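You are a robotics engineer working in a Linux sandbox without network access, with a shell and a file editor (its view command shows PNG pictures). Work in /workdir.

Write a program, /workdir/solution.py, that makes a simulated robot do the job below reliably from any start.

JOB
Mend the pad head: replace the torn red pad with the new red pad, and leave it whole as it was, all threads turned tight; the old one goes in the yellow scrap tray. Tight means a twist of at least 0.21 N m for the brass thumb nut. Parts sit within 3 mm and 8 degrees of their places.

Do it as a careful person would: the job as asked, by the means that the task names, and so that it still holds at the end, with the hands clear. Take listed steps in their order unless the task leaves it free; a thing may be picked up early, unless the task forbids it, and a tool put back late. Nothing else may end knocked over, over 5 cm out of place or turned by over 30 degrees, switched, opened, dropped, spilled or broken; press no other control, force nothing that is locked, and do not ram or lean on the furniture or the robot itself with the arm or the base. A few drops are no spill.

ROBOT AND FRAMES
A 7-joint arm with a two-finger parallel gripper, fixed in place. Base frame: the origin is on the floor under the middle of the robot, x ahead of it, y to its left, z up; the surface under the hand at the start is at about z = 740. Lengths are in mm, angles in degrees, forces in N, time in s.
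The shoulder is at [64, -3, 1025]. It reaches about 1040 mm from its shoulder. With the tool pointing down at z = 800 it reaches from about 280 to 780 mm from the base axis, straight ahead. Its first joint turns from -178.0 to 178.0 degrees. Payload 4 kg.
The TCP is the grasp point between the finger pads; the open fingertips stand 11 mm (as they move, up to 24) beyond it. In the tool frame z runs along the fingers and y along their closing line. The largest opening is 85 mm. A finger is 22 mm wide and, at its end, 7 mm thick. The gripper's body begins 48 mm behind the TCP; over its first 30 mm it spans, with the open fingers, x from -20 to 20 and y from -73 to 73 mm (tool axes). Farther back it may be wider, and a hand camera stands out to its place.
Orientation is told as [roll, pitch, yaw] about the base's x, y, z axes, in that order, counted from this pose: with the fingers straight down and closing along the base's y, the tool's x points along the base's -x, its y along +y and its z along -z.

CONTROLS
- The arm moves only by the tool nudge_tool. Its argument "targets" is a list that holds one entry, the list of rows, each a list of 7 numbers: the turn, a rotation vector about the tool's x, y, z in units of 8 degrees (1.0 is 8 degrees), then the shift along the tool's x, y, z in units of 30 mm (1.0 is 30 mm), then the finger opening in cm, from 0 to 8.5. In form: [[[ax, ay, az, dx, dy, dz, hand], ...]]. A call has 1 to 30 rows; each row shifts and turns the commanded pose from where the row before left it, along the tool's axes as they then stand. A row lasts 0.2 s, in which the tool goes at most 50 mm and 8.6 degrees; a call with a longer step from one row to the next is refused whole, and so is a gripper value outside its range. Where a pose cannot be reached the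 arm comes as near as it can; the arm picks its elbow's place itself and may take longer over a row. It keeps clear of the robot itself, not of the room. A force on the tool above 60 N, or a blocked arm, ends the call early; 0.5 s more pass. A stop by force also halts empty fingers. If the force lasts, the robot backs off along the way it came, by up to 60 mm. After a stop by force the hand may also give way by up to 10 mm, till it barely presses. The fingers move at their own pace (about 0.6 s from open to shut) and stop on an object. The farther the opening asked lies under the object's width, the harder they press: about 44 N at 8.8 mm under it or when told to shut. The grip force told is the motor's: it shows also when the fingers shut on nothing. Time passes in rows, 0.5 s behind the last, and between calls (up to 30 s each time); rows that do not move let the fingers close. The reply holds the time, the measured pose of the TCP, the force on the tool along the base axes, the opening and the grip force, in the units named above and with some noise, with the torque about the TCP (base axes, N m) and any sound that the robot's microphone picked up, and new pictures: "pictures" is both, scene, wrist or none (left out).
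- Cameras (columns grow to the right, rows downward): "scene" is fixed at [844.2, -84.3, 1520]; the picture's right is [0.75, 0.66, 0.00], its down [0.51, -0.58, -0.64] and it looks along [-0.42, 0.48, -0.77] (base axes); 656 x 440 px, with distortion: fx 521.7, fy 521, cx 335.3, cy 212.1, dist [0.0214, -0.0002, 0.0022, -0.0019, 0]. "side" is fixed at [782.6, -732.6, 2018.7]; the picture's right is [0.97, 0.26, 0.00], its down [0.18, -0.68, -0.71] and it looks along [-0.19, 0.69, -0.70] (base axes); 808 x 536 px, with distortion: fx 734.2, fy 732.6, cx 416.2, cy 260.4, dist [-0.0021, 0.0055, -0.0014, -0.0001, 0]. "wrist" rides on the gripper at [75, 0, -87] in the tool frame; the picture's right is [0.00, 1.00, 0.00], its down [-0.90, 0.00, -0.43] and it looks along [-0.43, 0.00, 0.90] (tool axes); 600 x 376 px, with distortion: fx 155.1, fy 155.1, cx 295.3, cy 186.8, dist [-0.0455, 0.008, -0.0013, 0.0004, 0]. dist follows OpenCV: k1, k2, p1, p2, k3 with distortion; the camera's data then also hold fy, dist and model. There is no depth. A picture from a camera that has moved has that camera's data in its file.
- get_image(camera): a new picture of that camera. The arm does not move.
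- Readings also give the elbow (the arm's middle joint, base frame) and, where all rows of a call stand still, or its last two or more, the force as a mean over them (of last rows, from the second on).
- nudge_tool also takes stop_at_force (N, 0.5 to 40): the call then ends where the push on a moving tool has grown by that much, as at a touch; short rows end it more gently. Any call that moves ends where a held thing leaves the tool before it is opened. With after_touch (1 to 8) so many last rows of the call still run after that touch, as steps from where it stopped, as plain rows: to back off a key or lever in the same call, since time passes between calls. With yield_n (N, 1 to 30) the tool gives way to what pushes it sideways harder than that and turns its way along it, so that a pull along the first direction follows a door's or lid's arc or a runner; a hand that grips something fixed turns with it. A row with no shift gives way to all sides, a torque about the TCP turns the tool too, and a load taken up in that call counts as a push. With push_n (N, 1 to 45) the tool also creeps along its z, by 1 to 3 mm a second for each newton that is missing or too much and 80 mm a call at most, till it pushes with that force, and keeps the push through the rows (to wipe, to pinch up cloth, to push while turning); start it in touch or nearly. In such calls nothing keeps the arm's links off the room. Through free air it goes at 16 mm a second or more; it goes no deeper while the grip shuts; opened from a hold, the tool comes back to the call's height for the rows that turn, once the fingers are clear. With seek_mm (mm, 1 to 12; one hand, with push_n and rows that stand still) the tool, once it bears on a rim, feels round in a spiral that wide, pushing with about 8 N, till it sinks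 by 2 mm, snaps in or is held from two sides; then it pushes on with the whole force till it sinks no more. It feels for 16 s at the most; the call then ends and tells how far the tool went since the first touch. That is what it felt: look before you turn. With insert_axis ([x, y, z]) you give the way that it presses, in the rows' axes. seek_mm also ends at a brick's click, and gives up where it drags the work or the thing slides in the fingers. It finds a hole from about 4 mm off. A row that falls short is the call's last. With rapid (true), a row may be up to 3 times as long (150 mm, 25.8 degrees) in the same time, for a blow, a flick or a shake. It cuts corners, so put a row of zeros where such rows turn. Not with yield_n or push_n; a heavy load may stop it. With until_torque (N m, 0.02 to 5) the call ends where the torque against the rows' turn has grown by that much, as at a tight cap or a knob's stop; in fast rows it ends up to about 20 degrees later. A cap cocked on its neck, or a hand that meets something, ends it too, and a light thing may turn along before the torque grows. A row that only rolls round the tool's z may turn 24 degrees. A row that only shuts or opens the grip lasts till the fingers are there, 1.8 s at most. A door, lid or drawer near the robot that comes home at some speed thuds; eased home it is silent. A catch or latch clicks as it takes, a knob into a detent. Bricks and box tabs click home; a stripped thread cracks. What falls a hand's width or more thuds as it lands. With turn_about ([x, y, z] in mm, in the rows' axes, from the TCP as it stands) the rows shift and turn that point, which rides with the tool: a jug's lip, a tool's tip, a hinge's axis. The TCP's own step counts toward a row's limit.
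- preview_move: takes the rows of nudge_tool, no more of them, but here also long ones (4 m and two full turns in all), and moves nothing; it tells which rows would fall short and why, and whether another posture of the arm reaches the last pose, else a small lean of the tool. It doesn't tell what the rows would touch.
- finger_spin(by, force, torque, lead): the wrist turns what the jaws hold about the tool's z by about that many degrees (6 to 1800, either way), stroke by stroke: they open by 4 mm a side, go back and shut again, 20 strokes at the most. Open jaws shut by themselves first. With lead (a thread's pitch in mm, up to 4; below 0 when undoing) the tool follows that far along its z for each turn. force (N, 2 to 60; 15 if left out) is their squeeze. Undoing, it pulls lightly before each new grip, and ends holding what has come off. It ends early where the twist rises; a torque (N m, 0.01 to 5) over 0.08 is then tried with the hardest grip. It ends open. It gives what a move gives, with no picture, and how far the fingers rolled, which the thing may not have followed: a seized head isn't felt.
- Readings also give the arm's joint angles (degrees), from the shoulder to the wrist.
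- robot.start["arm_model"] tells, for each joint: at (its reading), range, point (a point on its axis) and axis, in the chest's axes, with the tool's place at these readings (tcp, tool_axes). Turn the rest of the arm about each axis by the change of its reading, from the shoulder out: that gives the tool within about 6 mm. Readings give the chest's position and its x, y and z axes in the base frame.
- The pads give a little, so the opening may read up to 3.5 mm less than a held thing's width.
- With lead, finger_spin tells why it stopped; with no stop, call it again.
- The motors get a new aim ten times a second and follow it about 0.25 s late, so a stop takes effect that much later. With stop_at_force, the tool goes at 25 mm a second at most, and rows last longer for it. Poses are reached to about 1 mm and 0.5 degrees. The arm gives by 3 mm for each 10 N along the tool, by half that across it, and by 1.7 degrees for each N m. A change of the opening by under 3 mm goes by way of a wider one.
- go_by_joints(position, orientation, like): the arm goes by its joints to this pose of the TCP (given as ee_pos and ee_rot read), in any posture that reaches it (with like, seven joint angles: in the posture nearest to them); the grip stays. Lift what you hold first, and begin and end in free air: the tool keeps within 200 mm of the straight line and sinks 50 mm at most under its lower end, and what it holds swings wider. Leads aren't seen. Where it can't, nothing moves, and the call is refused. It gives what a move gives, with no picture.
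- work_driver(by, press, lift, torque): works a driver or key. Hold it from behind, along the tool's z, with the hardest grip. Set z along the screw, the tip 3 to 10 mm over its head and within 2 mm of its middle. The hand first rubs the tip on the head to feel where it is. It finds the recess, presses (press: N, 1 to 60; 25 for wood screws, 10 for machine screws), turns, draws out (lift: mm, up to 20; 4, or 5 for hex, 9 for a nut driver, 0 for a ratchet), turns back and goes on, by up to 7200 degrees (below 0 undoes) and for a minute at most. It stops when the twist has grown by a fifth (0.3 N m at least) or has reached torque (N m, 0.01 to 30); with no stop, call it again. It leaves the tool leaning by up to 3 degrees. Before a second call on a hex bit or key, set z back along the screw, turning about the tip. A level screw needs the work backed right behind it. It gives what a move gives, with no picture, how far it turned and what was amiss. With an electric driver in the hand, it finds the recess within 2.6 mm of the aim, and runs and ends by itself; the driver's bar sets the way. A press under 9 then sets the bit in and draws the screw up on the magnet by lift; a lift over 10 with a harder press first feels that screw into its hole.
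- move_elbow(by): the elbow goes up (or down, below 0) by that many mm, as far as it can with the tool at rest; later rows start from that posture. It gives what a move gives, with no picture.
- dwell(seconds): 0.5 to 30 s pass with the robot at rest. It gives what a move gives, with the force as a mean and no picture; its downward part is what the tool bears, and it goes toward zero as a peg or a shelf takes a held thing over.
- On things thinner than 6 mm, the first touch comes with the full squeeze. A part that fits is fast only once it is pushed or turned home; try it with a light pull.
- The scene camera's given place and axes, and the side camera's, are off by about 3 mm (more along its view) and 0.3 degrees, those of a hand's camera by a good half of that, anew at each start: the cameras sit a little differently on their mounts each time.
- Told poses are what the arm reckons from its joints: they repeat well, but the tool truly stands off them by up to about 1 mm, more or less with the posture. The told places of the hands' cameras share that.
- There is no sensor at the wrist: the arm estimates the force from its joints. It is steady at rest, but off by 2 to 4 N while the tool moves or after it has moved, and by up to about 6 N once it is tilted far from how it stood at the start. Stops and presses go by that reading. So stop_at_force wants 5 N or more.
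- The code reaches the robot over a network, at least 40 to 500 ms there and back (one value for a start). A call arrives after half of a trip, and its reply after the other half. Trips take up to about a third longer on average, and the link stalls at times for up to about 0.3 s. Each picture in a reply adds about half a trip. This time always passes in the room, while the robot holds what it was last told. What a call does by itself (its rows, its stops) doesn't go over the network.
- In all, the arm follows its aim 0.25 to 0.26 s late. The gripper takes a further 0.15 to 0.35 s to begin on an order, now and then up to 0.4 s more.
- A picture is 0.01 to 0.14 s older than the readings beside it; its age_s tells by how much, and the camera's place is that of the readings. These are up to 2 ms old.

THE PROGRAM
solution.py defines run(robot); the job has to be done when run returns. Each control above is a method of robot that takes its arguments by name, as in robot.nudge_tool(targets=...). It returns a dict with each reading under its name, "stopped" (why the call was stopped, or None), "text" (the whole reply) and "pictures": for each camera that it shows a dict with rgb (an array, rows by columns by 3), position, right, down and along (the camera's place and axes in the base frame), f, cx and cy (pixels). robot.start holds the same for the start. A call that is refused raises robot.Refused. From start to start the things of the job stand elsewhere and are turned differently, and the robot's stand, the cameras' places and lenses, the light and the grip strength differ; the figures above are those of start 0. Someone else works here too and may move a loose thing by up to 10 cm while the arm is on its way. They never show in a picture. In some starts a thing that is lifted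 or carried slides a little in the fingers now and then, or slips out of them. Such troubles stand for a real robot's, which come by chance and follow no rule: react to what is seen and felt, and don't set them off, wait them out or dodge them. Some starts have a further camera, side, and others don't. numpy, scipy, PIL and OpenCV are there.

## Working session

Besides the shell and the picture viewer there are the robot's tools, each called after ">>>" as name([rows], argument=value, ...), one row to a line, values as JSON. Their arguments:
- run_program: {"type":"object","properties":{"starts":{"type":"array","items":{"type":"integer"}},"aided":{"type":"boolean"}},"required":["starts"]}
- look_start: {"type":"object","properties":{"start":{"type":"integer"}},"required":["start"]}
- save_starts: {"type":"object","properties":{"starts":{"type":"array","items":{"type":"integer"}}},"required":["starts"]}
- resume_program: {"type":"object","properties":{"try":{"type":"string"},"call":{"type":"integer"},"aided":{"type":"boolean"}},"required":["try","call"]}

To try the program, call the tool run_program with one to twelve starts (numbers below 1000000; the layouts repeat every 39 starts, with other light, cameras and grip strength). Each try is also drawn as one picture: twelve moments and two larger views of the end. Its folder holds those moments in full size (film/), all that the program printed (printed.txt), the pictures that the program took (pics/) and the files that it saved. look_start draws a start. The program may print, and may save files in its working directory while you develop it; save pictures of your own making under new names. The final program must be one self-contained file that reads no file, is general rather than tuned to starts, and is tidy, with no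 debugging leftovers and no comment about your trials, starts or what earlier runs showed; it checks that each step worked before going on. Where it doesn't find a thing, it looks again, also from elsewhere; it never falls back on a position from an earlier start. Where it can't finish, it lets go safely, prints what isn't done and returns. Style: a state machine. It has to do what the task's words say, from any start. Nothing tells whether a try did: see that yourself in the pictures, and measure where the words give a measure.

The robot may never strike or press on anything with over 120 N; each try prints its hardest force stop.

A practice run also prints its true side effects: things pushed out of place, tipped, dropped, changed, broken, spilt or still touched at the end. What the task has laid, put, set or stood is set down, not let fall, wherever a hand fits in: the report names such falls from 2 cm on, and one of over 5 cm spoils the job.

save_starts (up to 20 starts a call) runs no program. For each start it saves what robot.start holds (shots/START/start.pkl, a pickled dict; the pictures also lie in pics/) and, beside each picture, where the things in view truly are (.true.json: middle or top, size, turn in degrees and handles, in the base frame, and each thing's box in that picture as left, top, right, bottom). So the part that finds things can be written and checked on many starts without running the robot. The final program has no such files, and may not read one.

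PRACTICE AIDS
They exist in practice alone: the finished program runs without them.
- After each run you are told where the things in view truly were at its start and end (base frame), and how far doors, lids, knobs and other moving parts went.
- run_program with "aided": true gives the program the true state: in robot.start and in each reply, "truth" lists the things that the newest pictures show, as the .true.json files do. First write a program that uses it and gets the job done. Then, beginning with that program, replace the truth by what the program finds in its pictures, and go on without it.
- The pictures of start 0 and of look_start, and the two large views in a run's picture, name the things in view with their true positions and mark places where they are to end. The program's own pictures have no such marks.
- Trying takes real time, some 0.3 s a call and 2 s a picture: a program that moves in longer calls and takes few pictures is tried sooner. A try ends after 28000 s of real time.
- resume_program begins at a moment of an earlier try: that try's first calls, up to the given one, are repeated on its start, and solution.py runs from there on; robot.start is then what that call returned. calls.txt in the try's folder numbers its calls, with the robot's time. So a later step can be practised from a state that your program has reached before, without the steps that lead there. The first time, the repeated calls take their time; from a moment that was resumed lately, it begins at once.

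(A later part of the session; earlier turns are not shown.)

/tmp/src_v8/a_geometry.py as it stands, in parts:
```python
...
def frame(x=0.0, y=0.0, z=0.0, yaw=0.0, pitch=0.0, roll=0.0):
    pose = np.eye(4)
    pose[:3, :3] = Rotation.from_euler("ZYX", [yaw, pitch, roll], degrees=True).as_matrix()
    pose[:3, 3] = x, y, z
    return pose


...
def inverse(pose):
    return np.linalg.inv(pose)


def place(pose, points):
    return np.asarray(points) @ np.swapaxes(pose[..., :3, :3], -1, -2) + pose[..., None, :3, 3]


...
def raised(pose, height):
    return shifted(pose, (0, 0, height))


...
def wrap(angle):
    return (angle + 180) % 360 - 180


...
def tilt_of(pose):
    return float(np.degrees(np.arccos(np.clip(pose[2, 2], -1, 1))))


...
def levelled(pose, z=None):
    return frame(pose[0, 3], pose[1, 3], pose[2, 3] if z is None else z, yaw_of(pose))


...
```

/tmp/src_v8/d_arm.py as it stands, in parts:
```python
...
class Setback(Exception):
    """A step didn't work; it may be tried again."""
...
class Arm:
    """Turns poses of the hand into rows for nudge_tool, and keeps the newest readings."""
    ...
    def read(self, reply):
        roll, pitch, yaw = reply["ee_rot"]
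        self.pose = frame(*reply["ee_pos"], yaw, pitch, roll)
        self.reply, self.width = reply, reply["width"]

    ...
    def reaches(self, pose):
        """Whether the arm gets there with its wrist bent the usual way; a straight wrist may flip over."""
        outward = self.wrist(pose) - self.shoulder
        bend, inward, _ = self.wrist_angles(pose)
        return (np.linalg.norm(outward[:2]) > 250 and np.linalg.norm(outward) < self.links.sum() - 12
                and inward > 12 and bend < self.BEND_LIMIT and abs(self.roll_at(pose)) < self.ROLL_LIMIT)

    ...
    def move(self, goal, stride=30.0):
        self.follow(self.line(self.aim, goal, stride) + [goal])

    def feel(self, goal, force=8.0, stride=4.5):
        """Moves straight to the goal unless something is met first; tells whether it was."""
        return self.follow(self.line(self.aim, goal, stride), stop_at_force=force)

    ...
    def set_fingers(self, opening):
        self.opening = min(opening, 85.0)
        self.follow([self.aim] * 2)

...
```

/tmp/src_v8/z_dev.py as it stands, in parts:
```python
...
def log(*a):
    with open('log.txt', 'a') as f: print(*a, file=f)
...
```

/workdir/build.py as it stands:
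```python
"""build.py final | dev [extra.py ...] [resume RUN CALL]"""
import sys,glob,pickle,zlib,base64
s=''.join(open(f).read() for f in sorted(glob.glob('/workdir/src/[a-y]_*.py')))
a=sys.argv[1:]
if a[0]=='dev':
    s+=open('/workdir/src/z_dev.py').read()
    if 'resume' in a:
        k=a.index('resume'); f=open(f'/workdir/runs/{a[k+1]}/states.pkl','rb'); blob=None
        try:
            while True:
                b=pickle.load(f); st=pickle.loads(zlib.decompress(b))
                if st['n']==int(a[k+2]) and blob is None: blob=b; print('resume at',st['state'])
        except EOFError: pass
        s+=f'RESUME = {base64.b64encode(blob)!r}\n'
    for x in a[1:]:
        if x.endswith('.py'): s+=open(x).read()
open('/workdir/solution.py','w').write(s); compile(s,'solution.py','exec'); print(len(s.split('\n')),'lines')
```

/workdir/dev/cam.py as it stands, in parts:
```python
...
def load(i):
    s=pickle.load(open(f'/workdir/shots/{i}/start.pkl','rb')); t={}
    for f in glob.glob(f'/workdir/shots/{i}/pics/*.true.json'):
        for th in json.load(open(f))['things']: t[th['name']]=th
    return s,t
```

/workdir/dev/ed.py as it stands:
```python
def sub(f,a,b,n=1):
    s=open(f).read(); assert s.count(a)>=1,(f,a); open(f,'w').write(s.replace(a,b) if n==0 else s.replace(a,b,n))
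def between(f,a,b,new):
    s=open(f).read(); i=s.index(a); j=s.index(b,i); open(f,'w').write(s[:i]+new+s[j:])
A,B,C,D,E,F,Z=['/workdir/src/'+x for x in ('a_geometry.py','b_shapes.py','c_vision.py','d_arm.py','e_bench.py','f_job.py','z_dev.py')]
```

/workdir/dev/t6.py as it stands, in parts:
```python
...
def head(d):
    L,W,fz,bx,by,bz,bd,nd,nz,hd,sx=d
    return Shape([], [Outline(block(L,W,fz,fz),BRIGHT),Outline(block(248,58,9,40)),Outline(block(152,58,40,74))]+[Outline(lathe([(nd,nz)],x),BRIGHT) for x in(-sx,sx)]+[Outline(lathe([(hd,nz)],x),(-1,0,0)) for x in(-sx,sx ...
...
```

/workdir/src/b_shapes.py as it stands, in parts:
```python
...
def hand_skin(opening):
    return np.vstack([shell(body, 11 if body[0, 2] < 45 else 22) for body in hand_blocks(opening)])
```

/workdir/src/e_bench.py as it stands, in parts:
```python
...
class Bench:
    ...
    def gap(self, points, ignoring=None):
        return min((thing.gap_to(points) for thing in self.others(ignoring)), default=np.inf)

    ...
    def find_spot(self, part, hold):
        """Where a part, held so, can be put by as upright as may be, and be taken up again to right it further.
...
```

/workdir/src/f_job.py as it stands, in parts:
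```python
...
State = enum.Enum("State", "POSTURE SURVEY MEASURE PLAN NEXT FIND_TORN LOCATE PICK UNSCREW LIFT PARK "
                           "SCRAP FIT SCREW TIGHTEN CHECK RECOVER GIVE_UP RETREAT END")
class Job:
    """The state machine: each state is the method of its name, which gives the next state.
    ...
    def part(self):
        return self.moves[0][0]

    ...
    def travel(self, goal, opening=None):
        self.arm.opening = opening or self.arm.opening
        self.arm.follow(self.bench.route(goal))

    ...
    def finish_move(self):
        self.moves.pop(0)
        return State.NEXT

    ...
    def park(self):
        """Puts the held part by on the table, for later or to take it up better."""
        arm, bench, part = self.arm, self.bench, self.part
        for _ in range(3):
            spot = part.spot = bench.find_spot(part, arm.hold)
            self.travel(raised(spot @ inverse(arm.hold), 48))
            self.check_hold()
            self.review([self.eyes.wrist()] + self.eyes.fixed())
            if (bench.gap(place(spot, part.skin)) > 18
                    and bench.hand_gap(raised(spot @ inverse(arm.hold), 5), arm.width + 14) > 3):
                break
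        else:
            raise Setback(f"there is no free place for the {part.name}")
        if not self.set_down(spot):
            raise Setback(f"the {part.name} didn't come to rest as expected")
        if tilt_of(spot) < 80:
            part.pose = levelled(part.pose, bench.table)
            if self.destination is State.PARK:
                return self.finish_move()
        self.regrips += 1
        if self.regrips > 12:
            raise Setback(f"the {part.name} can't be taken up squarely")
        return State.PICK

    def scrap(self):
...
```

```bash
cd /workdir && cat > dev/tale.sh <<'E'
#!/bin/bash
# tale.sh RUN NAME : states, grasps, closings and the true pose at each state change
awk -v name="T $2" '
index($0,name){t=$0}
/^== (PICK|LIFT|PARK|LOCATE|NEXT|FIT|CHECK)/{ if(t!=""){print t; t=""}; print $0 }
/^!!|pinpoint|grasp|SLID|stopped/{print}
/nudge2 /{ if($0 !~ / g0\.[0-9] / && !held){print; held=1} }
/ g0\.[0-9] /{held=0}' /workdir/runs/$1/log.txt | sed 's/ j3 .* e1[0-9]*//; s/the force on the tool changed.*/touch/' | cut -c1-150
E
chmod +x dev/tale.sh; dev/tale.sh 026_start146 "dust cover"
```

```text
  #12 nudge18 {'stop_at_force': 6} t123.7 p[391.5, 541.6, 819.6] r[0.1, -0.1, -45.2] F[0.3, -0.5, 0.9] Tz0.14 w10.0 g0.2 stopped in row 16: touch
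== NEXT dust cover call 27 t 150.8 cpu 9
== NEXT dust cover call 27 t 150.8 cpu 9
== PICK dust cover call 27 t 150.8 cpu 9
    grasp w56 (12, 20) tilt 0 [ 0.   0.  31.8  0.   0.   0. ] open 74
!! PICK: the fingers didn't close on the dust cover
== LOCATE dust cover call 36 t 172.0 cpu 9
    pinpoint dust cover sup 1.36 [632.67 444.57 771.8  123.61   0.   180.  ] tilt 180 cpu 7.4
    pinpoint dust cover sup 1.52 [ 632.69  444.44  771.8   123.66    0.   -180.  ] tilt 180 cpu 3.5
== PICK dust cover call 52 t 211.2 cpu 20
    grasp w59 (13, 19) tilt 176 [   0.     -1.33    0.02 -180.      0.   -176.  ] open 73
  #58 nudge2  t224.2 p[632.0, 443.9, 772.3] r[4.3, 0.3, -56.6] F[-0.23, -0.13, 1.0] Tz-0.09 w57.1 g21.7 
== LIFT dust cover call 58 t 224.2 cpu 21
== LIFT dust cover call 58 t 224.2 cpu 21
      T dust cover [632.0, 445.0, 773.0] yaw -56.0 tilt 180 z [757.0, 789.0]
== PARK dust cover call 59 t 226.0 cpu 21
  #64 nudge14 {'stop_at_force': 6} t236.7 p[756.5, 232.1, 772.3] r[4.5, 0.3, -89.8] F[-0.2, 0.7, -0.2] Tz0.04 w57.1 g21.9 stopped in row 9: touch
      T dust cover [757.0, 234.0, 756.0] yaw -90.0 tilt 180 z [740.0, 772.0]
== PICK dust cover call 66 t 239.7 cpu 21
    grasp w56 (12, 20) tilt 130 [-10.57   0.    -1.15 180.   -50.   180.  ] open 74
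  #72 nudge2  t251.2 p[757.6, 221.5, 773.5] r[0.3, 50.1, -88.9] F[-0.28, 0.83, 0.46] Tz-0.06 w55.9 g21.4 
== LIFT dust cover call 72 t 251.2 cpu 21
== LIFT dust cover call 72 t 251.2 cpu 21
      T dust cover [757.0, 234.0, 772.0] yaw -90.0 tilt 180 z [756.0, 788.0]
== PARK dust cover call 73 t 253.0 cpu 21
  #79 nudge14 {'stop_at_force': 6} t271.1 p[175.3, 543.7, 826.3] r[-0.1, -40.1, -45.1] F[-0.1, -0.6, -0.5] Tz0.08 w55.9 g21.4 stopped in row 6: touch
      T dust cover [188.0, 531.0, 815.0] yaw -45.0 tilt 90 z [740.0, 890.0]
== PICK dust cover call 81 t 274.6 cpu 24
    grasp w56 (12, 20) tilt 40 [ -8.87   0.    34.24   0.   -40.     0.  ] open 74
  #87 nudge2  t287.3 p[200.6, 518.0, 824.9] r[0.3, 50.1, -45.1] F[1.93, 0.83, -0.25] Tz0.32 w55.9 g22.0 
== LIFT dust cover call 87 t 287.3 cpu 24
== LIFT dust cover call 87 t 287.3 cpu 24
      T dust cover [188.0, 530.0, 832.0] yaw 167.0 tilt 90 z [757.0, 907.0]
== PARK dust cover call 88 t 289.1 cpu 24
    SLID dust cover [-1.09 -0.18  1.29  0.41 -0.37  0.16]
  #95 nudge14 {'stop_at_force': 6} t307.3 p[717.3, 273.9, 800.3] r[-0.2, -19.4, -45.2] F[-0.1, 0.2, -0.2] Tz-0.09 w55.9 g22.1 stopped in row 6: touch
      T dust cover [712.0, 279.0, 756.0] yaw 135.0 tilt 0 z [740.0, 772.0]
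== NEXT thumb nut call 97 t 310.7 cpu 27
== PICK thumb nut call 97 t 310.7 cpu 27
```

```bash
cd /workdir && cat > dev/side.py <<'E'
# dev only: lay the cover on its long side at its first parking
_pk = Job.park
_DONE = []
def _park(s):
    if s.part is s.cover and not _DONE:
        _DONE.append(1); arm, b = s.arm, s.bench
        spot = b.find_spot(s.part, arm.hold)
        s.travel(raised(spot @ inverse(arm.hold), 60))
        best = None
        for yaw in range(0, 360, 15):
            for sign in (1, -1):
                p = spot @ frame(yaw=yaw, roll=sign * 64); p = raised(p, b.table + 14 - place(p, s.part.skin)[:, 2].min())
                h = p @ inverse(arm.hold)
                if all(arm.reaches(q) for q in (h, h @ frame(z=70), raised(h, 60))):
                    g = min(b.gap(place(q, hand_skin(70))) for q in (h, h @ frame(z=70)))
                    g = min(g, b.gap(place(p, s.part.skin)), 15) - abs(wrap(yaw)) / 100
                    if best is None or g > best[0]: best = g, h
        log('side gap', best[0]); h = best[1]
        s.travel(raised(h, 60)); arm.feel(h); arm.load = None; arm.set_fingers(63)
        arm.move(arm.aim @ frame(z=70), 3); arm.move(raised(arm.aim, 60))
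        raise Setback('the dust cover was LAID on its side')
    return _pk(s)
Job.park = _park
STOP_AT = lambda s, name: name == 'UNSCREW'
E
python3 build.py dev dev/side.py
```

```text
1726 lines
```

>>> run_program(starts=[0,1,2,5], aided=true)

```text
start 0: the program ran to its end; ended at 170 s after 74 calls; force stops 0; side effects: none; picture: runs/027_start0/film.png
truly, at the start (base frame, mm): blue printing pad middle [433.0, 501.0, 783.0], turned -45.0 degrees; new red pad middle [312.0, 651.0, 761.0], turned -171.0 degrees; white printing pad middle [500.0, 433.0, 783.0], turned -45.0 degrees; clamp plate middle [467.0, 467.0, 777.0], turned -45.0 degrees; dust cover middle [467.0, 467.0, 796.0], turned -45.0 degrees; brass thumb nut middle [392.0, 541.0, 788.0], turned -45.0 degrees; brass thumb nut middle [541.0, 393.0, 788.0], turned -45.0 degrees; torn red pad middle [467.0, 467.0, 783.0], turned -45.0 degrees; yellow scrap tray top [620.0, 212.0, 744.0], turned -23.0 degrees; pad head middle [467.0, 467.0, 771.0], turned -45.0 degrees
truly, at the end (base frame, mm): blue printing pad middle [433.0, 501.0, 783.0], turned -45.0 degrees; new red pad middle [312.0, 651.0, 761.0], turned -171.0 degrees; white printing pad middle [500.0, 433.0, 783.0], turned -45.0 degrees; clamp plate middle [467.0, 467.0, 777.0], turned -45.0 degrees; dust cover middle [212.0, 538.0, 756.0], turned -45.0 degrees; brass thumb nut middle [392.0, 541.0, 788.0], turned -45.0 degrees; brass thumb nut middle [541.0, 393.0, 788.0], turned -45.0 degrees; torn red pad middle [467.0, 467.0, 783.0], turned -45.0 degrees; yellow scrap tray top [620.0, 212.0, 744.0], turned -23.0 degrees; pad head middle [467.0, 467.0, 771.0], turned -45.0 degrees; leaflet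 middle [601.0, 743.0, 873.0], turned -35.0 degrees
Stopped, because the dust cover was LAID on its side. Not done: thumb nut not taken off; thumb nut not taken off; clamp plate not taken off; torn pad not put in the tray; new pad not fitted; clamp plate not fitted; thumb nut not fitted; thumb nut not fitted; dust cover not fitted

start 1: the program ran to its end; ended at 189 s after 74 calls; force stops 0; side effects: none; picture: runs/027_start1/film.png
truly, at the start (base frame, mm): blue printing pad middle [574.0, 430.0, 783.0], turned -45.0 degrees; new red pad middle [375.0, 461.0, 761.0], turned -174.0 degrees; white printing pad middle [642.0, 362.0, 783.0], turned -45.0 degrees; clamp plate middle [608.0, 396.0, 777.0], turned -45.0 degrees; dust cover middle [608.0, 396.0, 796.0], turned -45.0 degrees; brass thumb nut middle [534.0, 470.0, 788.0], turned -45.0 degrees; brass thumb nut middle [682.0, 322.0, 788.0], turned -45.0 degrees; torn red pad middle [608.0, 396.0, 783.0], turned -45.0 degrees; yellow scrap tray top [733.0, 168.0, 744.0], turned -11.0 degrees; scrap tray middle [733.0, 168.0, 760.0], turned -11.0 degrees; pad head middle [608.0, 396.0, 771.0], turned -45.0 degrees
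truly, at the end (base frame, mm): blue printing pad middle [574.0, 430.0, 783.0], turned -45.0 degrees; new red pad middle [375.0, 461.0, 761.0], turned -174.0 degrees; white printing pad middle [642.0, 362.0, 783.0], turned -45.0 degrees; clamp plate middle [608.0, 396.0, 777.0], turned -45.0 degrees; dust cover middle [270.0, 552.0, 756.0], turned -45.0 degrees; brass thumb nut middle [534.0, 470.0, 788.0], turned -45.0 degrees; brass thumb nut middle [682.0, 322.0, 788.0], turned -45.0 degrees; torn red pad middle [608.0, 396.0, 783.0], turned -45.0 degrees; yellow scrap tray top [733.0, 168.0, 744.0], turned -11.0 degrees; pad head middle [608.0, 396.0, 771.0], turned -45.0 degrees
Stopped, because the dust cover was LAID on its side. Not done: thumb nut not taken off; thumb nut not taken off; clamp plate not taken off; torn pad not put in the tray; new pad not fitted; clamp plate not fitted; thumb nut not fitted; thumb nut not fitted; dust cover not fitted

start 2: the program ran to its end; ended at 268 s after 104 calls; force stops 0; side effects: none; picture: runs/027_start2/film.png
truly, at the start (base frame, mm): blue printing pad middle [468.0, 465.0, 783.0], turned -45.0 degrees; new red pad middle [312.0, 597.0, 761.0], turned 1.0 degrees; white printing pad middle [536.0, 398.0, 783.0], turned -45.0 degrees; clamp plate middle [502.0, 432.0, 777.0], turned -45.0 degrees; dust cover middle [502.0, 432.0, 796.0], turned -45.0 degrees; brass thumb nut middle [428.0, 506.0, 788.0], turned -45.0 degrees; brass thumb nut middle [576.0, 357.0, 788.0], turned -45.0 degrees; torn red pad middle [502.0, 432.0, 783.0], turned -45.0 degrees; yellow scrap tray top [700.0, 252.0, 744.0], turned -65.0 degrees; pad head middle [502.0, 432.0, 771.0], turned -45.0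 degrees; scrap tray middle [700.0, 252.0, 760.0], turned -65.0 degrees
truly, at the end (base frame, mm): blue printing pad middle [468.0, 465.0, 783.0], turned -45.0 degrees; new red pad middle [312.0, 597.0, 761.0], turned 1.0 degrees; white printing pad middle [536.0, 398.0, 783.0], turned -45.0 degrees; clamp plate middle [502.0, 432.0, 777.0], turned -45.0 degrees; dust cover middle [679.0, 79.0, 756.0], turned -2.0 degrees; brass thumb nut middle [428.0, 506.0, 788.0], turned -45.0 degrees; brass thumb nut middle [576.0, 357.0, 788.0], turned -45.0 degrees; torn red pad middle [502.0, 432.0, 783.0], turned -45.0 degrees; yellow scrap tray top [700.0, 252.0, 744.0], turned -65.0 degrees; scrap tray middle [700.0, 252.0, 760.0], turned -65.0 degrees; pad head middle [502.0, 432.0, 771.0], turned -45.0 degrees
Stopped, because the dust cover was LAID on its side. Not done: thumb nut not taken off; thumb nut not taken off; clamp plate not taken off; torn pad not put in the tray; new pad not fitted; clamp plate not fitted; thumb nut not fitted; thumb nut not fitted; dust cover not fitted

start 5: the program ran to its end; ended at 154 s after 75 calls; force stops 0; side effects: none; picture: runs/027_start5/film.png
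truly, at the start (base frame, mm): blue printing pad middle [433.0, 359.0, 783.0], turned -45.0 degrees; new red pad middle [283.0, 378.0, 761.0], turned 98.0 degrees; white printing pad middle [501.0, 292.0, 783.0], turned -45.0 degrees; clamp plate middle [467.0, 325.0, 777.0], turned -45.0 degrees; dust cover middle [467.0, 325.0, 796.0], turned -45.0 degrees; brass thumb nut middle [392.0, 400.0, 788.0], turned -45.0 degrees; brass thumb nut middle [541.0, 251.0, 788.0], turned -45.0 degrees; torn red pad middle [467.0, 325.0, 783.0], turned -45.0 degrees; yellow scrap tray top [658.0, 80.0, 744.0], turned -35.0 degrees; pad head middle [467.0, 325.0, 771.0], turned -45.0 degrees
truly, at the end (base frame, mm): blue printing pad middle [433.0, 359.0, 783.0], turned -45.0 degrees; new red pad middle [283.0, 378.0, 761.0], turned 98.0 degrees; white printing pad middle [501.0, 292.0, 783.0], turned -45.0 degrees; clamp plate middle [467.0, 325.0, 777.0], turned -45.0 degrees; dust cover middle [134.0, 460.0, 756.0], turned -45.0 degrees; brass thumb nut middle [392.0, 400.0, 788.0], turned -45.0 degrees; brass thumb nut middle [541.0, 251.0, 788.0], turned -45.0 degrees; torn red pad middle [467.0, 325.0, 783.0], turned -45.0 degrees; yellow scrap tray top [658.0, 80.0, 744.0], turned -35.0 degrees; pad head middle [467.0, 325.0, 771.0], turned -45.0 degrees
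Stopped, because the dust cover was LAID on its side. Not done: thumb nut not taken off; thumb nut not taken off; clamp plate not taken off; torn pad not put in the tray; new pad not fitted; clamp plate not fitted; thumb nut not fitted; thumb nut not fitted; dust cover not fitted
```

```bash
cd /workdir && for s in 0 1 2 5; do echo "--- $s"; dev/tale.sh 027_start$s "dust cover" | awk '/LAID/{c=1} c' | grep -v "^==" | cut -c1-125; done
```

```text
--- 0
--- 1
--- 2
--- 5
```

```bash
cd /workdir && for s in 0 1 2 5; do echo "--- $s"; dev/tale.sh 027_start$s "dust cover" | tail -n +9 | grep -v "^==" | cut -c1-125; done
```

```text
--- 0
      T dust cover [214.0, 538.0, 756.0] yaw -91.0 tilt 0 z [740.0, 772.0]
    pinpoint dust cover sup 1.30 [213.6  537.32 740.4  -90.56   0.     0.  ] tilt 0 cpu 7.3
    grasp w56 (12, 20) tilt 0 [ 0.   0.  31.8  0.   0.   0. ] open 74
  #61 nudge2  t150.9 p[213.4, 537.3, 772.6] r[0.4, 0.2, -90.3] F[0.67, -0.27, 0.74] Tz-0.01 w56.0 g22.1 
      T dust cover [213.0, 538.0, 772.0] yaw -90.0 tilt 0 z [756.0, 789.0]
  #72 nudge14 {'stop_at_force': 6} t166.6 p[212.4, 537.8, 772.7] r[0.6, 0.2, -44.7] F[-1.3, -1.2, 0.7] Tz0.12 w56.0 g21.5 sto
      T dust cover [212.0, 538.0, 756.0] yaw -45.0 tilt 0 z [740.0, 772.0]
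--- 1
      T dust cover [271.0, 552.0, 756.0] yaw -89.0 tilt 0 z [740.0, 772.0]
    pinpoint dust cover sup 1.52 [270.77 551.65 740.4  -89.32   0.     0.  ] tilt 0 cpu 3.5
    grasp w56 (12, 20) tilt 0 [ 0.   0.  31.8  0.   0.   0. ] open 74
  #61 nudge2  t165.6 p[270.2, 552.2, 772.7] r[0.3, -0.3, -89.6] F[-0.95, -0.44, 0.17] Tz-0.09 w56.0 g27.1 
      T dust cover [270.0, 552.0, 772.0] yaw -89.0 tilt 0 z [756.0, 789.0]
  #72 nudge14 {'stop_at_force': 6} t184.8 p[269.6, 552.2, 772.9] r[0.1, -0.4, -45.5] F[-2.2, -2.6, -0.4] Tz0.05 w56.0 g26.5 s
      T dust cover [270.0, 552.0, 756.0] yaw -45.0 tilt 0 z [740.0, 772.0]
--- 2
      T dust cover [611.0, 127.0, 768.0] yaw -1.0 tilt 90 z [740.0, 796.0]
    pinpoint dust cover sup 0.66 [613.25 153.38 794.74  -1.38  -0.17 129.87] tilt 130 cpu 7.2
    pinpoint dust cover sup 0.65 [611.93 153.66 793.6   -1.26  -0.4  128.88] tilt 129 cpu 6.2
    pinpoint dust cover sup 0.92 [610.2  143.43 777.33  -1.55  -0.09  89.47] tilt 89 cpu 6.7
    pinpoint dust cover sup 0.82 [610.89 111.46 766.92  -1.43  -0.17 -90.88] tilt 91 cpu 7.1
    grasp w33 (12,) tilt 86 [-45.   -35.07  18.11   0.     0.    86.  ] open 51
  #93 nudge2  t242.6 p[566.4, 130.8, 802.1] r[-4.6, -0.7, -1.3] F[-0.57, -2.82, 1.24] Tz0.05 w31.6 g25.5 
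      T dust cover [611.0, 129.0, 785.0] yaw -1.0 tilt 88 z [756.0, 814.0]
  #102 nudge14 {'stop_at_force': 6} t264.9 p[634.9, 70.1, 793.4] r[45.6, -0.6, -0.4] F[-1.9, -3.5, -0.3] Tz0.03 w31.6 g25.6 s
      T dust cover [679.0, 79.0, 756.0] yaw -2.0 tilt 180 z [740.0, 772.0]
--- 5
      T dust cover [139.0, 461.0, 756.0] yaw -75.0 tilt 0 z [740.0, 772.0]
    pinpoint dust cover sup 1.52 [139.13 460.86 741.   -75.04   0.     0.  ] tilt 0 cpu 3.7
    grasp w56 (12, 20) tilt 0 [ 0.   0.  31.8  0.   0.   0. ] open 74
  #62 nudge2  t138.3 p[138.5, 462.1, 773.3] r[0.1, 0.0, -75.1] F[0.98, -0.71, -0.46] Tz-0.09 w56.0 g35.1 
      T dust cover [139.0, 461.0, 773.0] yaw -75.0 tilt 0 z [757.0, 789.0]
  #73 nudge14 {'stop_at_force': 6} t151.7 p[133.7, 460.8, 772.9] r[-0.3, 0.0, -45.1] F[0.4, -1.2, 0.7] Tz0.01 w56.0 g35.2 sto
      T dust cover [134.0, 460.0, 756.0] yaw -45.0 tilt 0 z [740.0, 772.0]
```

```bash
cd /workdir && cat > /tmp/e.py <<'E'
exec(open('/workdir/dev/ed.py').read())
sub(F,'''        if tilt_of(spot) < 80:
            part.pose = levelled(part.pose, bench.table)
            if self.destination is State.PARK:
                return self.finish_move()
        self.regrips += 1
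        if self.regrips > 12:
            raise Setback(f"the {part.name} can't be taken up squarely")
        return State.PICK
''','''        on_edge = 30 < tilt_of(spot) < 80
        if tilt_of(spot) < 80:
            part.pose = levelled(part.pose, bench.table)
            if self.destination is State.PARK and not on_edge:
                return self.finish_move()
        self.regrips += 1
        if self.regrips > 12:
            raise Setback(f"the {part.name} can't be taken up squarely")
        return State.LOCATE if on_edge else State.PICK
''')
E
python3 /tmp/e.py && cat > dev/drop2.py <<'E'
# dev only: let parts go while they are carried over the head's edge (once a move at most)
_follow = Arm.follow
_RNG = []; _JOB = []
_ji = Job.__init__
def _job_init(s, robot): _ji(s, robot); _JOB.append(s)
Job.__init__ = _job_init
def _dropping(s, poses, **k):
    if not _RNG: _RNG.append(np.random.default_rng(int(abs(s.pose[0, 3]) * 10) + DROP_SEED))
    r = _RNG[0]
    if s.load and len(poses) > 8 and not k and _JOB[0].tries == 0 and r.random() < DROP_P[s.load.name.split()[-1]]:
        uv = np.abs(place(inverse(_JOB[0].bench.head.pose), np.array([(p @ s.hold)[:3, 3] for p in poses])))
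        ok = [i for i in range(2, len(poses)) if uv[i, 0] < 170 and 6 < uv[i, 1] < 55]
        if ok:
            n = max(int(r.choice(ok)) - 1, 1)
            _follow(s, poses[:n]); lost, s.load = s.load, None; keep = s.opening; s.opening = s.width + 16
            _follow(s, poses[n:n + 3]); s.opening = keep; lost.pose = s.pose @ s.hold
            raise Setback(f"the {lost.name} was DROPPED")
    return _follow(s, poses, **k)
Arm.follow = _dropping
DROP_P, DROP_SEED = dict(cover=0.8, plate=0.9, pad=0.6, nut=0.25), 11
E
python3 build.py dev dev/drop2.py
```

```text
1723 lines
```

>>> run_program(starts=[0,1,2,4,6,7,8,9,11,12,13,14], aided=true)

```text
start 0: the program ran to its end; ended at 1972 s after 780 calls; force stops 0; side effects: none; picture: runs/028_start0/film.png
truly, at the start (base frame, mm): blue printing pad middle [433.0, 501.0, 783.0], turned -45.0 degrees; new red pad middle [312.0, 651.0, 761.0], turned -171.0 degrees; white printing pad middle [500.0, 433.0, 783.0], turned -45.0 degrees; clamp plate middle [467.0, 467.0, 777.0], turned -45.0 degrees; dust cover middle [467.0, 467.0, 796.0], turned -45.0 degrees; brass thumb nut middle [392.0, 541.0, 788.0], turned -45.0 degrees; brass thumb nut middle [541.0, 393.0, 788.0], turned -45.0 degrees; torn red pad middle [467.0, 467.0, 783.0], turned -45.0 degrees; yellow scrap tray top [620.0, 212.0, 744.0], turned -23.0 degrees; pad head middle [467.0, 467.0, 771.0], turned -45.0 degrees
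truly, at the end (base frame, mm): blue printing pad middle [432.0, 501.0, 783.0], turned -45.0 degrees; new red pad middle [466.0, 467.0, 783.0], turned -46.0 degrees; white printing pad middle [500.0, 433.0, 783.0], turned -45.0 degrees; clamp plate middle [466.0, 466.0, 777.0], turned -45.0 degrees; dust cover middle [466.0, 466.0, 796.0], turned -45.0 degrees; brass thumb nut middle [392.0, 541.0, 788.0], turned -4.0 degrees; brass thumb nut middle [540.0, 393.0, 788.0], turned 23.0 degrees; torn red pad middle [625.0, 208.0, 765.0], turned 120.0 degrees; yellow scrap tray top [621.0, 209.0, 744.0], turned -23.0 degrees; pad head middle [466.0, 467.0, 771.0], turned -45.0 degrees; scrap tray middle [621.0, 209.0, 760.0], turned -23.0 degrees
Done: the new pad is in, both nuts are tight, the cover is on, the torn pad is in the tray.
PARK#40 PICK#53 PARK#192 SCRAP#242 FIT#381 FIT#491 FIT#692

start 1: the program ran to its end; ended at 2229 s after 778 calls; force stops 0; side effects: none; picture: runs/028_start1/film.png
truly, at the start (base frame, mm): blue printing pad middle [574.0, 430.0, 783.0], turned -45.0 degrees; new red pad middle [375.0, 461.0, 761.0], turned -174.0 degrees; white printing pad middle [642.0, 362.0, 783.0], turned -45.0 degrees; clamp plate middle [608.0, 396.0, 777.0], turned -45.0 degrees; dust cover middle [608.0, 396.0, 796.0], turned -45.0 degrees; brass thumb nut middle [534.0, 470.0, 788.0], turned -45.0 degrees; brass thumb nut middle [682.0, 322.0, 788.0], turned -45.0 degrees; torn red pad middle [608.0, 396.0, 783.0], turned -45.0 degrees; yellow scrap tray top [733.0, 168.0, 744.0], turned -11.0 degrees; scrap tray middle [733.0, 168.0, 760.0], turned -11.0 degrees; pad head middle [608.0, 396.0, 771.0], turned -45.0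 degrees
truly, at the end (base frame, mm): blue printing pad middle [574.0, 430.0, 783.0], turned -46.0 degrees; new red pad middle [608.0, 396.0, 783.0], turned 45.0 degrees; white printing pad middle [642.0, 362.0, 783.0], turned -45.0 degrees; clamp plate middle [608.0, 396.0, 777.0], turned -45.0 degrees; dust cover middle [608.0, 396.0, 796.0], turned -45.0 degrees; brass thumb nut middle [534.0, 470.0, 788.0], turned 74.0 degrees; brass thumb nut middle [682.0, 322.0, 788.0], turned 43.0 degrees; torn red pad middle [732.0, 168.0, 765.0], turned -120.0 degrees; yellow scrap tray top [733.0, 168.0, 744.0], turned -11.0 degrees; pad head middle [608.0, 396.0, 771.0], turned -45.0 degrees; scrap tray middle [733.0, 168.0, 760.0], turned -11.0 degrees
Done: the new pad is in, both nuts are tight, the cover is on, the torn pad is in the tray.
PARK#40 PARK#183 SCRAP#289 FIT#351 FIT#422 FIT#497 FIT#586 FIT#679 PARK#731

start 2: the program ran to its end; ended at 2228 s after 827 calls; force stops 0; side effects: none; picture: runs/028_start2/film.png
truly, at the start (base frame, mm): blue printing pad middle [468.0, 465.0, 783.0], turned -45.0 degrees; new red pad middle [312.0, 597.0, 761.0], turned 1.0 degrees; white printing pad middle [536.0, 398.0, 783.0], turned -45.0 degrees; clamp plate middle [502.0, 432.0, 777.0], turned -45.0 degrees; dust cover middle [502.0, 432.0, 796.0], turned -45.0 degrees; brass thumb nut middle [428.0, 506.0, 788.0], turned -45.0 degrees; brass thumb nut middle [576.0, 357.0, 788.0], turned -45.0 degrees; torn red pad middle [502.0, 432.0, 783.0], turned -45.0 degrees; yellow scrap tray top [700.0, 252.0, 744.0], turned -65.0 degrees; pad head middle [502.0, 432.0, 771.0], turned -45.0 degrees; scrap tray middle [700.0, 252.0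, 760.0], turned -65.0 degrees
truly, at the end (base frame, mm): blue printing pad middle [468.0, 465.0, 783.0], turned -45.0 degrees; new red pad middle [502.0, 431.0, 783.0], turned 135.0 degrees; white printing pad middle [536.0, 398.0, 783.0], turned -45.0 degrees; clamp plate middle [502.0, 432.0, 777.0], turned -45.0 degrees; dust cover middle [502.0, 432.0, 796.0], turned -45.0 degrees; brass thumb nut middle [428.0, 506.0, 788.0], turned -8.0 degrees; brass thumb nut middle [576.0, 357.0, 788.0], turned 16.0 degrees; torn red pad middle [696.0, 250.0, 765.0], turned -15.0 degrees; yellow scrap tray top [703.0, 247.0, 744.0], turned -63.0 degrees; pad head middle [502.0, 432.0, 771.0], turned -45.0 degrees; scrap tray middle [703.0, 247.0, 760.0], turned -63.0 degrees; leaflet middle [719.0, 586.0, 873.0], turned -49.0 degrees
Done: the new pad is in, both nuts are tight, the cover is on, the torn pad is in the tray.
PARK#40 PARK#157 PICK#191 PICK#266 PARK#286 SCRAP#346 FIT#399 FIT#523 FIT#713

start 4: the program ran to its end; ended at 2011 s after 863 calls; force stops 0; side effects: none; picture: runs/028_start4/film.png
truly, at the start (base frame, mm): blue printing pad middle [397.0, 536.0, 783.0], turned -45.0 degrees; new red pad middle [281.0, 672.0, 761.0], turned 47.0 degrees; white printing pad middle [465.0, 468.0, 783.0], turned -45.0 degrees; clamp plate middle [431.0, 502.0, 777.0], turned -45.0 degrees; dust cover middle [431.0, 502.0, 796.0], turned -45.0 degrees; brass thumb nut middle [357.0, 576.0, 788.0], turned -45.0 degrees; brass thumb nut middle [506.0, 428.0, 788.0], turned -45.0 degrees; torn red pad middle [431.0, 502.0, 783.0], turned -45.0 degrees; yellow scrap tray top [687.0, 395.0, 744.0], turned -35.0 degrees; pad head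 middle [431.0, 502.0, 771.0], turned -45.0 degrees; scrap tray middle [687.0, 395.0, 760.0], turned -35.0 degrees
truly, at the end (base frame, mm): blue printing pad middle [397.0, 536.0, 783.0], turned -45.0 degrees; new red pad middle [431.0, 502.0, 783.0], turned -135.0 degrees; white printing pad middle [465.0, 468.0, 783.0], turned -45.0 degrees; clamp plate middle [432.0, 501.0, 777.0], turned -45.0 degrees; dust cover middle [432.0, 502.0, 796.0], turned -45.0 degrees; brass thumb nut middle [357.0, 576.0, 788.0], turned -40.0 degrees; brass thumb nut middle [505.0, 428.0, 788.0], turned -95.0 degrees; torn red pad middle [685.0, 399.0, 765.0], turned -67.0 degrees; yellow scrap tray top [687.0, 395.0, 744.0], turned -35.0 degrees; pad head middle [431.0, 502.0, 771.0], turned -45.0 degrees; scrap tray middle [687.0, 395.0, 760.0], turned -35.0 degrees
Done: the new pad is in, both nuts are tight, the cover is on, the torn pad is in the tray.
PARK#40 PARK#123 PARK#200 FIT#279 FIT#456 FIT#496 FIT#575 FIT#687 FIT#772

start 6: the program ran to its end; ended at 1328 s after 617 calls; force stops 0; side effects: none; picture: runs/028_start6/film.png
truly, at the start (base frame, mm): blue printing pad middle [433.0, 430.0, 783.0], turned -45.0 degrees; new red pad middle [339.0, 307.0, 761.0], turned 51.0 degrees; white printing pad middle [500.0, 362.0, 783.0], turned -45.0 degrees; clamp plate middle [467.0, 396.0, 777.0], turned -45.0 degrees; dust cover middle [467.0, 396.0, 796.0], turned -45.0 degrees; brass thumb nut middle [392.0, 470.0, 788.0], turned -45.0 degrees; brass thumb nut middle [541.0, 322.0, 788.0], turned -45.0 degrees; torn red pad middle [467.0, 396.0, 783.0], turned -45.0 degrees; yellow scrap tray top [704.0, 241.0, 744.0], turned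 -62.0 degrees
truly, at the end (base frame, mm): blue printing pad middle [432.0, 430.0, 783.0], turned -45.0 degrees; new red pad middle [466.0, 396.0, 783.0], turned 45.0 degrees; white printing pad middle [500.0, 362.0, 783.0], turned -45.0 degrees; clamp plate middle [466.0, 396.0, 777.0], turned -45.0 degrees; dust cover middle [467.0, 396.0, 796.0], turned -45.0 degrees; brass thumb nut middle [392.0, 470.0, 788.0], turned 54.0 degrees; brass thumb nut middle [541.0, 322.0, 788.0], turned 38.0 degrees; torn red pad middle [706.0, 235.0, 765.0], turned 75.0 degrees; yellow scrap tray top [705.0, 241.0, 744.0], turned -62.0 degrees; pad head middle [467.0, 396.0, 771.0], turned -45.0 degrees; scrap tray middle [705.0, 241.0, 760.0], turned -62.0 degrees
Done: the new pad is in, both nuts are tight, the cover is on, the torn pad is in the tray.
PARK#40 LIFT#154 SCRAP#204 FIT#325 FIT#458 PICK#496

start 7: the program ran to its end; ended at 1319 s after 582 calls; force stops 0; side effects: none; picture: runs/028_start7/film.png
truly, at the start (base frame, mm): blue printing pad middle [362.0, 430.0, 783.0], turned -45.0 degrees; new red pad middle [388.0, 553.0, 761.0], turned 65.0 degrees; white printing pad middle [430.0, 362.0, 783.0], turned -45.0 degrees; clamp plate middle [396.0, 396.0, 777.0], turned -45.0 degrees; dust cover middle [396.0, 396.0, 796.0], turned -45.0 degrees; brass thumb nut middle [322.0, 470.0, 788.0], turned -45.0 degrees; brass thumb nut middle [470.0, 322.0, 788.0], turned -45.0 degrees; torn red pad middle [396.0, 396.0, 783.0], turned -45.0 degrees; yellow scrap tray top [463.0, 138.0, 744.0], turned -39.0 degrees; pad head middle [396.0, 396.0, 771.0], turned -45.0 degrees; scrap tray middle [463.0, 138.0, 760.0], turned -39.0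 degrees; leaflet middle [547.0, 663.0, 873.0], turned -51.0 degrees
truly, at the end (base frame, mm): blue printing pad middle [362.0, 430.0, 783.0], turned -45.0 degrees; new red pad middle [396.0, 396.0, 783.0], turned 45.0 degrees; white printing pad middle [430.0, 362.0, 783.0], turned -45.0 degrees; clamp plate middle [395.0, 396.0, 777.0], turned -45.0 degrees; dust cover middle [396.0, 396.0, 796.0], turned 135.0 degrees; brass thumb nut middle [322.0, 470.0, 788.0], turned -53.0 degrees; brass thumb nut middle [470.0, 322.0, 788.0], turned 23.0 degrees; torn red pad middle [465.0, 140.0, 765.0], turned -45.0 degrees; yellow scrap tray top [463.0, 138.0, 744.0], turned -39.0 degrees; pad head middle [396.0, 396.0, 771.0], turned -45.0 degrees; scrap tray middle [463.0, 138.0, 760.0], turned -39.0 degrees
Done: the new pad is in, both nuts are tight, the cover is on, the torn pad is in the tray.
PARK#40 PARK#181 FIT#306 FIT#497

start 8: the program ran to its end; ended at 1246 s after 516 calls; force stops 0; side effects: none; picture: runs/028_start8/film.png
truly, at the start (base frame, mm): blue printing pad middle [539.0, 465.0, 783.0], turned -45.0 degrees; new red pad middle [454.0, 402.0, 761.0], turned 100.0 degrees; white printing pad middle [607.0, 398.0, 783.0], turned -45.0 degrees; clamp plate middle [573.0, 432.0, 777.0], turned -45.0 degrees; dust cover middle [573.0, 432.0, 796.0], turned -45.0 degrees; brass thumb nut middle [498.0, 506.0, 788.0], turned -45.0 degrees; brass thumb nut middle [647.0, 357.0, 788.0], turned -45.0 degrees; torn red pad middle [573.0, 432.0, 783.0], turned -45.0 degrees; yellow scrap tray top [777.0, 228.0, 744.0], turned -59.0 degrees; pad head middle [573.0, 432.0, 771.0], turned -45.0 degrees
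truly, at the end (base frame, mm): blue printing pad middle [539.0, 466.0, 783.0], turned -45.0 degrees; new red pad middle [573.0, 432.0, 783.0], turned 135.0 degrees; white printing pad middle [607.0, 398.0, 783.0], turned -45.0 degrees; clamp plate middle [573.0, 432.0, 777.0], turned -45.0 degrees; dust cover middle [573.0, 431.0, 796.0], turned 135.0 degrees; brass thumb nut middle [498.0, 506.0, 788.0], turned -6.0 degrees; brass thumb nut middle [647.0, 358.0, 788.0], turned 49.0 degrees; torn red pad middle [778.0, 224.0, 765.0], turned -14.0 degrees; yellow scrap tray top [777.0, 228.0, 744.0], turned -59.0 degrees; pad head middle [573.0, 432.0, 771.0], turned -45.0 degrees; scrap tray middle [777.0, 228.0, 760.0], turned -59.0 degrees; leaflet middle [753.0, 595.0, 873.0], turned -63.0 degrees
Done: the new pad is in, both nuts are tight, the cover is on, the torn pad is in the tray.
PARK#40 PICK#50 PARK#168 FIT#430

start 9: the program ran to its end; ended at 936 s after 316 calls; force stops 0; side effects: none; picture: runs/028_start9/film.png
truly, at the start (base frame, mm): blue printing pad middle [539.0, 465.0, 783.0], turned -45.0 degrees; new red pad middle [682.0, 455.0, 761.0], turned -125.0 degrees; white printing pad middle [607.0, 398.0, 783.0], turned -45.0 degrees; clamp plate middle [573.0, 432.0, 777.0], turned -45.0 degrees; dust cover middle [573.0, 432.0, 796.0], turned -45.0 degrees; brass thumb nut middle [498.0, 506.0, 788.0], turned -45.0 degrees; brass thumb nut middle [647.0, 357.0, 788.0], turned -45.0 degrees; torn red pad middle [573.0, 432.0, 783.0], turned -45.0 degrees; yellow scrap tray top [748.0, 251.0, 744.0], turned -67.0 degrees
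truly, at the end (base frame, mm): blue printing pad middle [538.0, 466.0, 783.0], turned -45.0 degrees; new red pad middle [682.0, 455.0, 761.0], turned -125.0 degrees; white printing pad middle [606.0, 398.0, 783.0], turned -45.0 degrees; clamp plate middle [572.0, 432.0, 777.0], turned -45.0 degrees; dust cover middle [630.0, 163.0, 756.0], turned 135.0 degrees; brass thumb nut middle [370.0, 466.0, 748.0], turned 66.0 degrees; brass thumb nut middle [688.0, 316.0, 748.0], turned -104.0 degrees; torn red pad middle [572.0, 432.0, 783.0], turned -45.0 degrees; yellow scrap tray top [751.0, 246.0, 744.0], turned -65.0 degrees; pad head middle [572.0, 432.0, 771.0], turned -45.0 degrees; scrap tray middle [751.0, 246.0, 760.0], turned -65.0 degrees
Stopped, because the hand finds no room to take the thumb nut. Not done: thumb nut not taken off; clamp plate not taken off; torn pad not put in the tray; new pad not fitted; clamp plate not fitted; thumb nut not fitted; thumb nut not fitted; dust cover not fitted
PARK#40 PARK#120 PARK#140 PARK#200 PICK#210 PICK#221 PICK#231 PICK#242 PICK#252 PICK#262 PICK#273 PICK#283 PICK#294 PICK#304 PICK#314

start 11: the program ran to its end; ended at 1828 s after 731 calls; force stops 0; side effects: none; picture: runs/028_start11/film.png
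truly, at the start (base frame, mm): blue printing pad middle [503.0, 430.0, 783.0], turned -45.0 degrees; new red pad middle [603.0, 455.0, 761.0], turned 142.0 degrees; white printing pad middle [571.0, 362.0, 783.0], turned -45.0 degrees; clamp plate middle [537.0, 396.0, 777.0], turned -45.0 degrees; dust cover middle [537.0, 396.0, 796.0], turned -45.0 degrees; brass thumb nut middle [463.0, 470.0, 788.0], turned -45.0 degrees; brass thumb nut middle [612.0, 322.0, 788.0], turned -45.0 degrees; torn red pad middle [537.0, 396.0, 783.0], turned -45.0 degrees; yellow scrap tray top [661.0, 145.0, 744.0], turned -58.0 degrees; pad head middle [537.0, 396.0, 771.0], turned -45.0 degrees
truly, at the end (base frame, mm): blue printing pad middle [504.0, 430.0, 783.0], turned -45.0 degrees; new red pad middle [537.0, 396.0, 783.0], turned 136.0 degrees; white printing pad middle [571.0, 363.0, 783.0], turned -45.0 degrees; clamp plate middle [537.0, 397.0, 777.0], turned -45.0 degrees; dust cover middle [538.0, 397.0, 796.0], turned 135.0 degrees; brass thumb nut middle [463.0, 471.0, 788.0], turned -25.0 degrees; brass thumb nut middle [612.0, 322.0, 788.0], turned -11.0 degrees; torn red pad middle [665.0, 146.0, 765.0], turned -105.0 degrees; yellow scrap tray top [661.0, 145.0, 744.0], turned -58.0 degrees; pad head middle [537.0, 396.0, 771.0], turned -45.0 degrees; scrap tray middle [661.0, 145.0, 760.0], turned -58.0 degrees; leaflet middle [627.0, 641.0, 873.0], turned -48.0 degrees
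Done: the new pad is in, both nuts are tight, the cover is on, the torn pad is in the tray.
PARK#135 SCRAP#185 PICK#224 PARK#280 FIT#408 PICK#475 FIT#643

start 12: the program ran to its end; ended at 2293 s after 865 calls; force stops 0; side effects: none; picture: runs/028_start12/film.png
truly, at the start (base frame, mm): blue printing pad middle [433.0, 430.0, 783.0], turned -45.0 degrees; new red pad middle [276.0, 560.0, 761.0], turned -7.0 degrees; white printing pad middle [501.0, 362.0, 783.0], turned -45.0 degrees; clamp plate middle [467.0, 396.0, 777.0], turned -45.0 degrees; dust cover middle [467.0, 396.0, 796.0], turned -45.0 degrees; brass thumb nut middle [392.0, 470.0, 788.0], turned -45.0 degrees; brass thumb nut middle [541.0, 322.0, 788.0], turned -45.0 degrees; torn red pad middle [467.0, 396.0, 783.0], turned -45.0 degrees; yellow scrap tray top [609.0, 207.0, 744.0], turned -62.0 degrees; pad head middle [467.0, 396.0, 771.0], turned -45.0 degrees; leaflet middle [467.0, 624.0, 873.0], turned -46.0 degrees
truly, at the end (base frame, mm): blue printing pad middle [433.0, 430.0, 783.0], turned -46.0 degrees; new red pad middle [467.0, 396.0, 783.0], turned -45.0 degrees; white printing pad middle [501.0, 362.0, 783.0], turned -45.0 degrees; clamp plate middle [467.0, 396.0, 777.0], turned -45.0 degrees; dust cover middle [467.0, 396.0, 796.0], turned -45.0 degrees; brass thumb nut middle [393.0, 470.0, 788.0], turned -16.0 degrees; brass thumb nut middle [541.0, 322.0, 788.0], turned 23.0 degrees; torn red pad middle [612.0, 202.0, 765.0], turned -15.0 degrees; yellow scrap tray top [609.0, 207.0, 744.0], turned -62.0 degrees; pad head middle [467.0, 396.0, 771.0], turned -45.0 degrees; scrap tray middle [609.0, 207.0, 760.0], turned -62.0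 degrees; leaflet middle [468.0, 624.0, 873.0], turned -46.0 degrees
Done: the new pad is in, both nuts are tight, the cover is on, the torn pad is in the tray.
PARK#40 PARK#111 PARK#268 SCRAP#366 FIT#506 PARK#553 FIT#608 PICK#785

start 13: the program ran to its end; ended at 2690 s after 939 calls; force stops 0; side effects: none; picture: runs/028_start13/film.png
truly, at the start (base frame, mm): blue printing pad middle [468.0, 395.0, 783.0], turned -45.0 degrees; new red pad middle [330.0, 490.0, 761.0], turned -11.0 degrees; white printing pad middle [536.0, 327.0, 783.0], turned -45.0 degrees; clamp plate middle [502.0, 361.0, 777.0], turned -45.0 degrees; dust cover middle [502.0, 361.0, 796.0], turned -45.0 degrees; brass thumb nut middle [428.0, 435.0, 788.0], turned -45.0 degrees; brass thumb nut middle [576.0, 287.0, 788.0], turned -45.0 degrees; torn red pad middle [502.0, 361.0, 783.0], turned -45.0 degrees; yellow scrap tray top [757.0, 273.0, 744.0], turned -29.0 degrees; pad head middle [502.0, 361.0, 771.0], turned -45.0 degrees; scrap tray middle [757.0, 273.0, 760.0], turned -29.0 degrees
truly, at the end (base frame, mm): blue printing pad middle [468.0, 395.0, 783.0], turned -45.0 degrees; new red pad middle [502.0, 361.0, 783.0], turned 45.0 degrees; white printing pad middle [536.0, 327.0, 783.0], turned -45.0 degrees; clamp plate middle [502.0, 361.0, 777.0], turned -45.0 degrees; dust cover middle [502.0, 361.0, 796.0], turned -45.0 degrees; brass thumb nut middle [428.0, 435.0, 788.0], turned -21.0 degrees; brass thumb nut middle [576.0, 286.0, 788.0], turned 63.0 degrees; torn red pad middle [754.0, 270.0, 765.0], turned -150.0 degrees; yellow scrap tray top [757.0, 273.0, 744.0], turned -29.0 degrees; pad head middle [502.0, 361.0, 771.0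], turned -45.0 degrees; leaflet middle [550.0, 585.0, 873.0], turned -31.0 degrees; scrap tray middle [757.0, 273.0, 760.0], turned -29.0 degrees
Done: the new pad is in, both nuts are tight, the cover is on, the torn pad is in the tray.
PARK#40 PARK#139 PARK#210 PICK#290 FIT#453 FIT#599 PICK#619 PARK#694 FIT#850

start 14: the program ran to its end; ended at 2149 s after 792 calls; force stops 0; side effects: none; picture: runs/028_start14/film.png
truly, at the start (base frame, mm): blue printing pad middle [327.0, 536.0, 783.0], turned -45.0 degrees; new red pad middle [354.0, 670.0, 761.0], turned -91.0 degrees; white printing pad middle [395.0, 468.0, 783.0], turned -45.0 degrees; clamp plate middle [361.0, 502.0, 777.0], turned -45.0 degrees; dust cover middle [361.0, 502.0, 796.0], turned -45.0 degrees; brass thumb nut middle [286.0, 576.0, 788.0], turned -45.0 degrees; brass thumb nut middle [435.0, 428.0, 788.0], turned -45.0 degrees; torn red pad middle [361.0, 502.0, 783.0], turned -45.0 degrees; yellow scrap tray top [622.0, 362.0, 744.0], turned -60.0 degrees; pad head middle [361.0, 502.0, 771.0], turned -45.0 degrees
truly, at the end (base frame, mm): blue printing pad middle [327.0, 536.0, 783.0], turned -45.0 degrees; new red pad middle [361.0, 502.0, 783.0], turned 135.0 degrees; white printing pad middle [394.0, 468.0, 783.0], turned -45.0 degrees; clamp plate middle [361.0, 502.0, 777.0], turned -45.0 degrees; dust cover middle [361.0, 502.0, 796.0], turned 135.0 degrees; brass thumb nut middle [286.0, 576.0, 788.0], turned -45.0 degrees; brass thumb nut middle [435.0, 428.0, 788.0], turned 9.0 degrees; torn red pad middle [623.0, 357.0, 765.0], turned 165.0 degrees; yellow scrap tray top [622.0, 362.0, 744.0], turned -60.0 degrees; pad head middle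 [361.0, 502.0, 771.0], turned -45.0 degrees; scrap tray middle [622.0, 362.0, 760.0], turned -60.0 degrees; leaflet middle [526.0, 724.0, 873.0], turned -44.0 degrees
Done: the new pad is in, both nuts are tight, the cover is on, the torn pad is in the tray.
PARK#40 PARK#159 SCRAP#223 FIT#339 FIT#429 FIT#604 PICK#616 FIT#702
```

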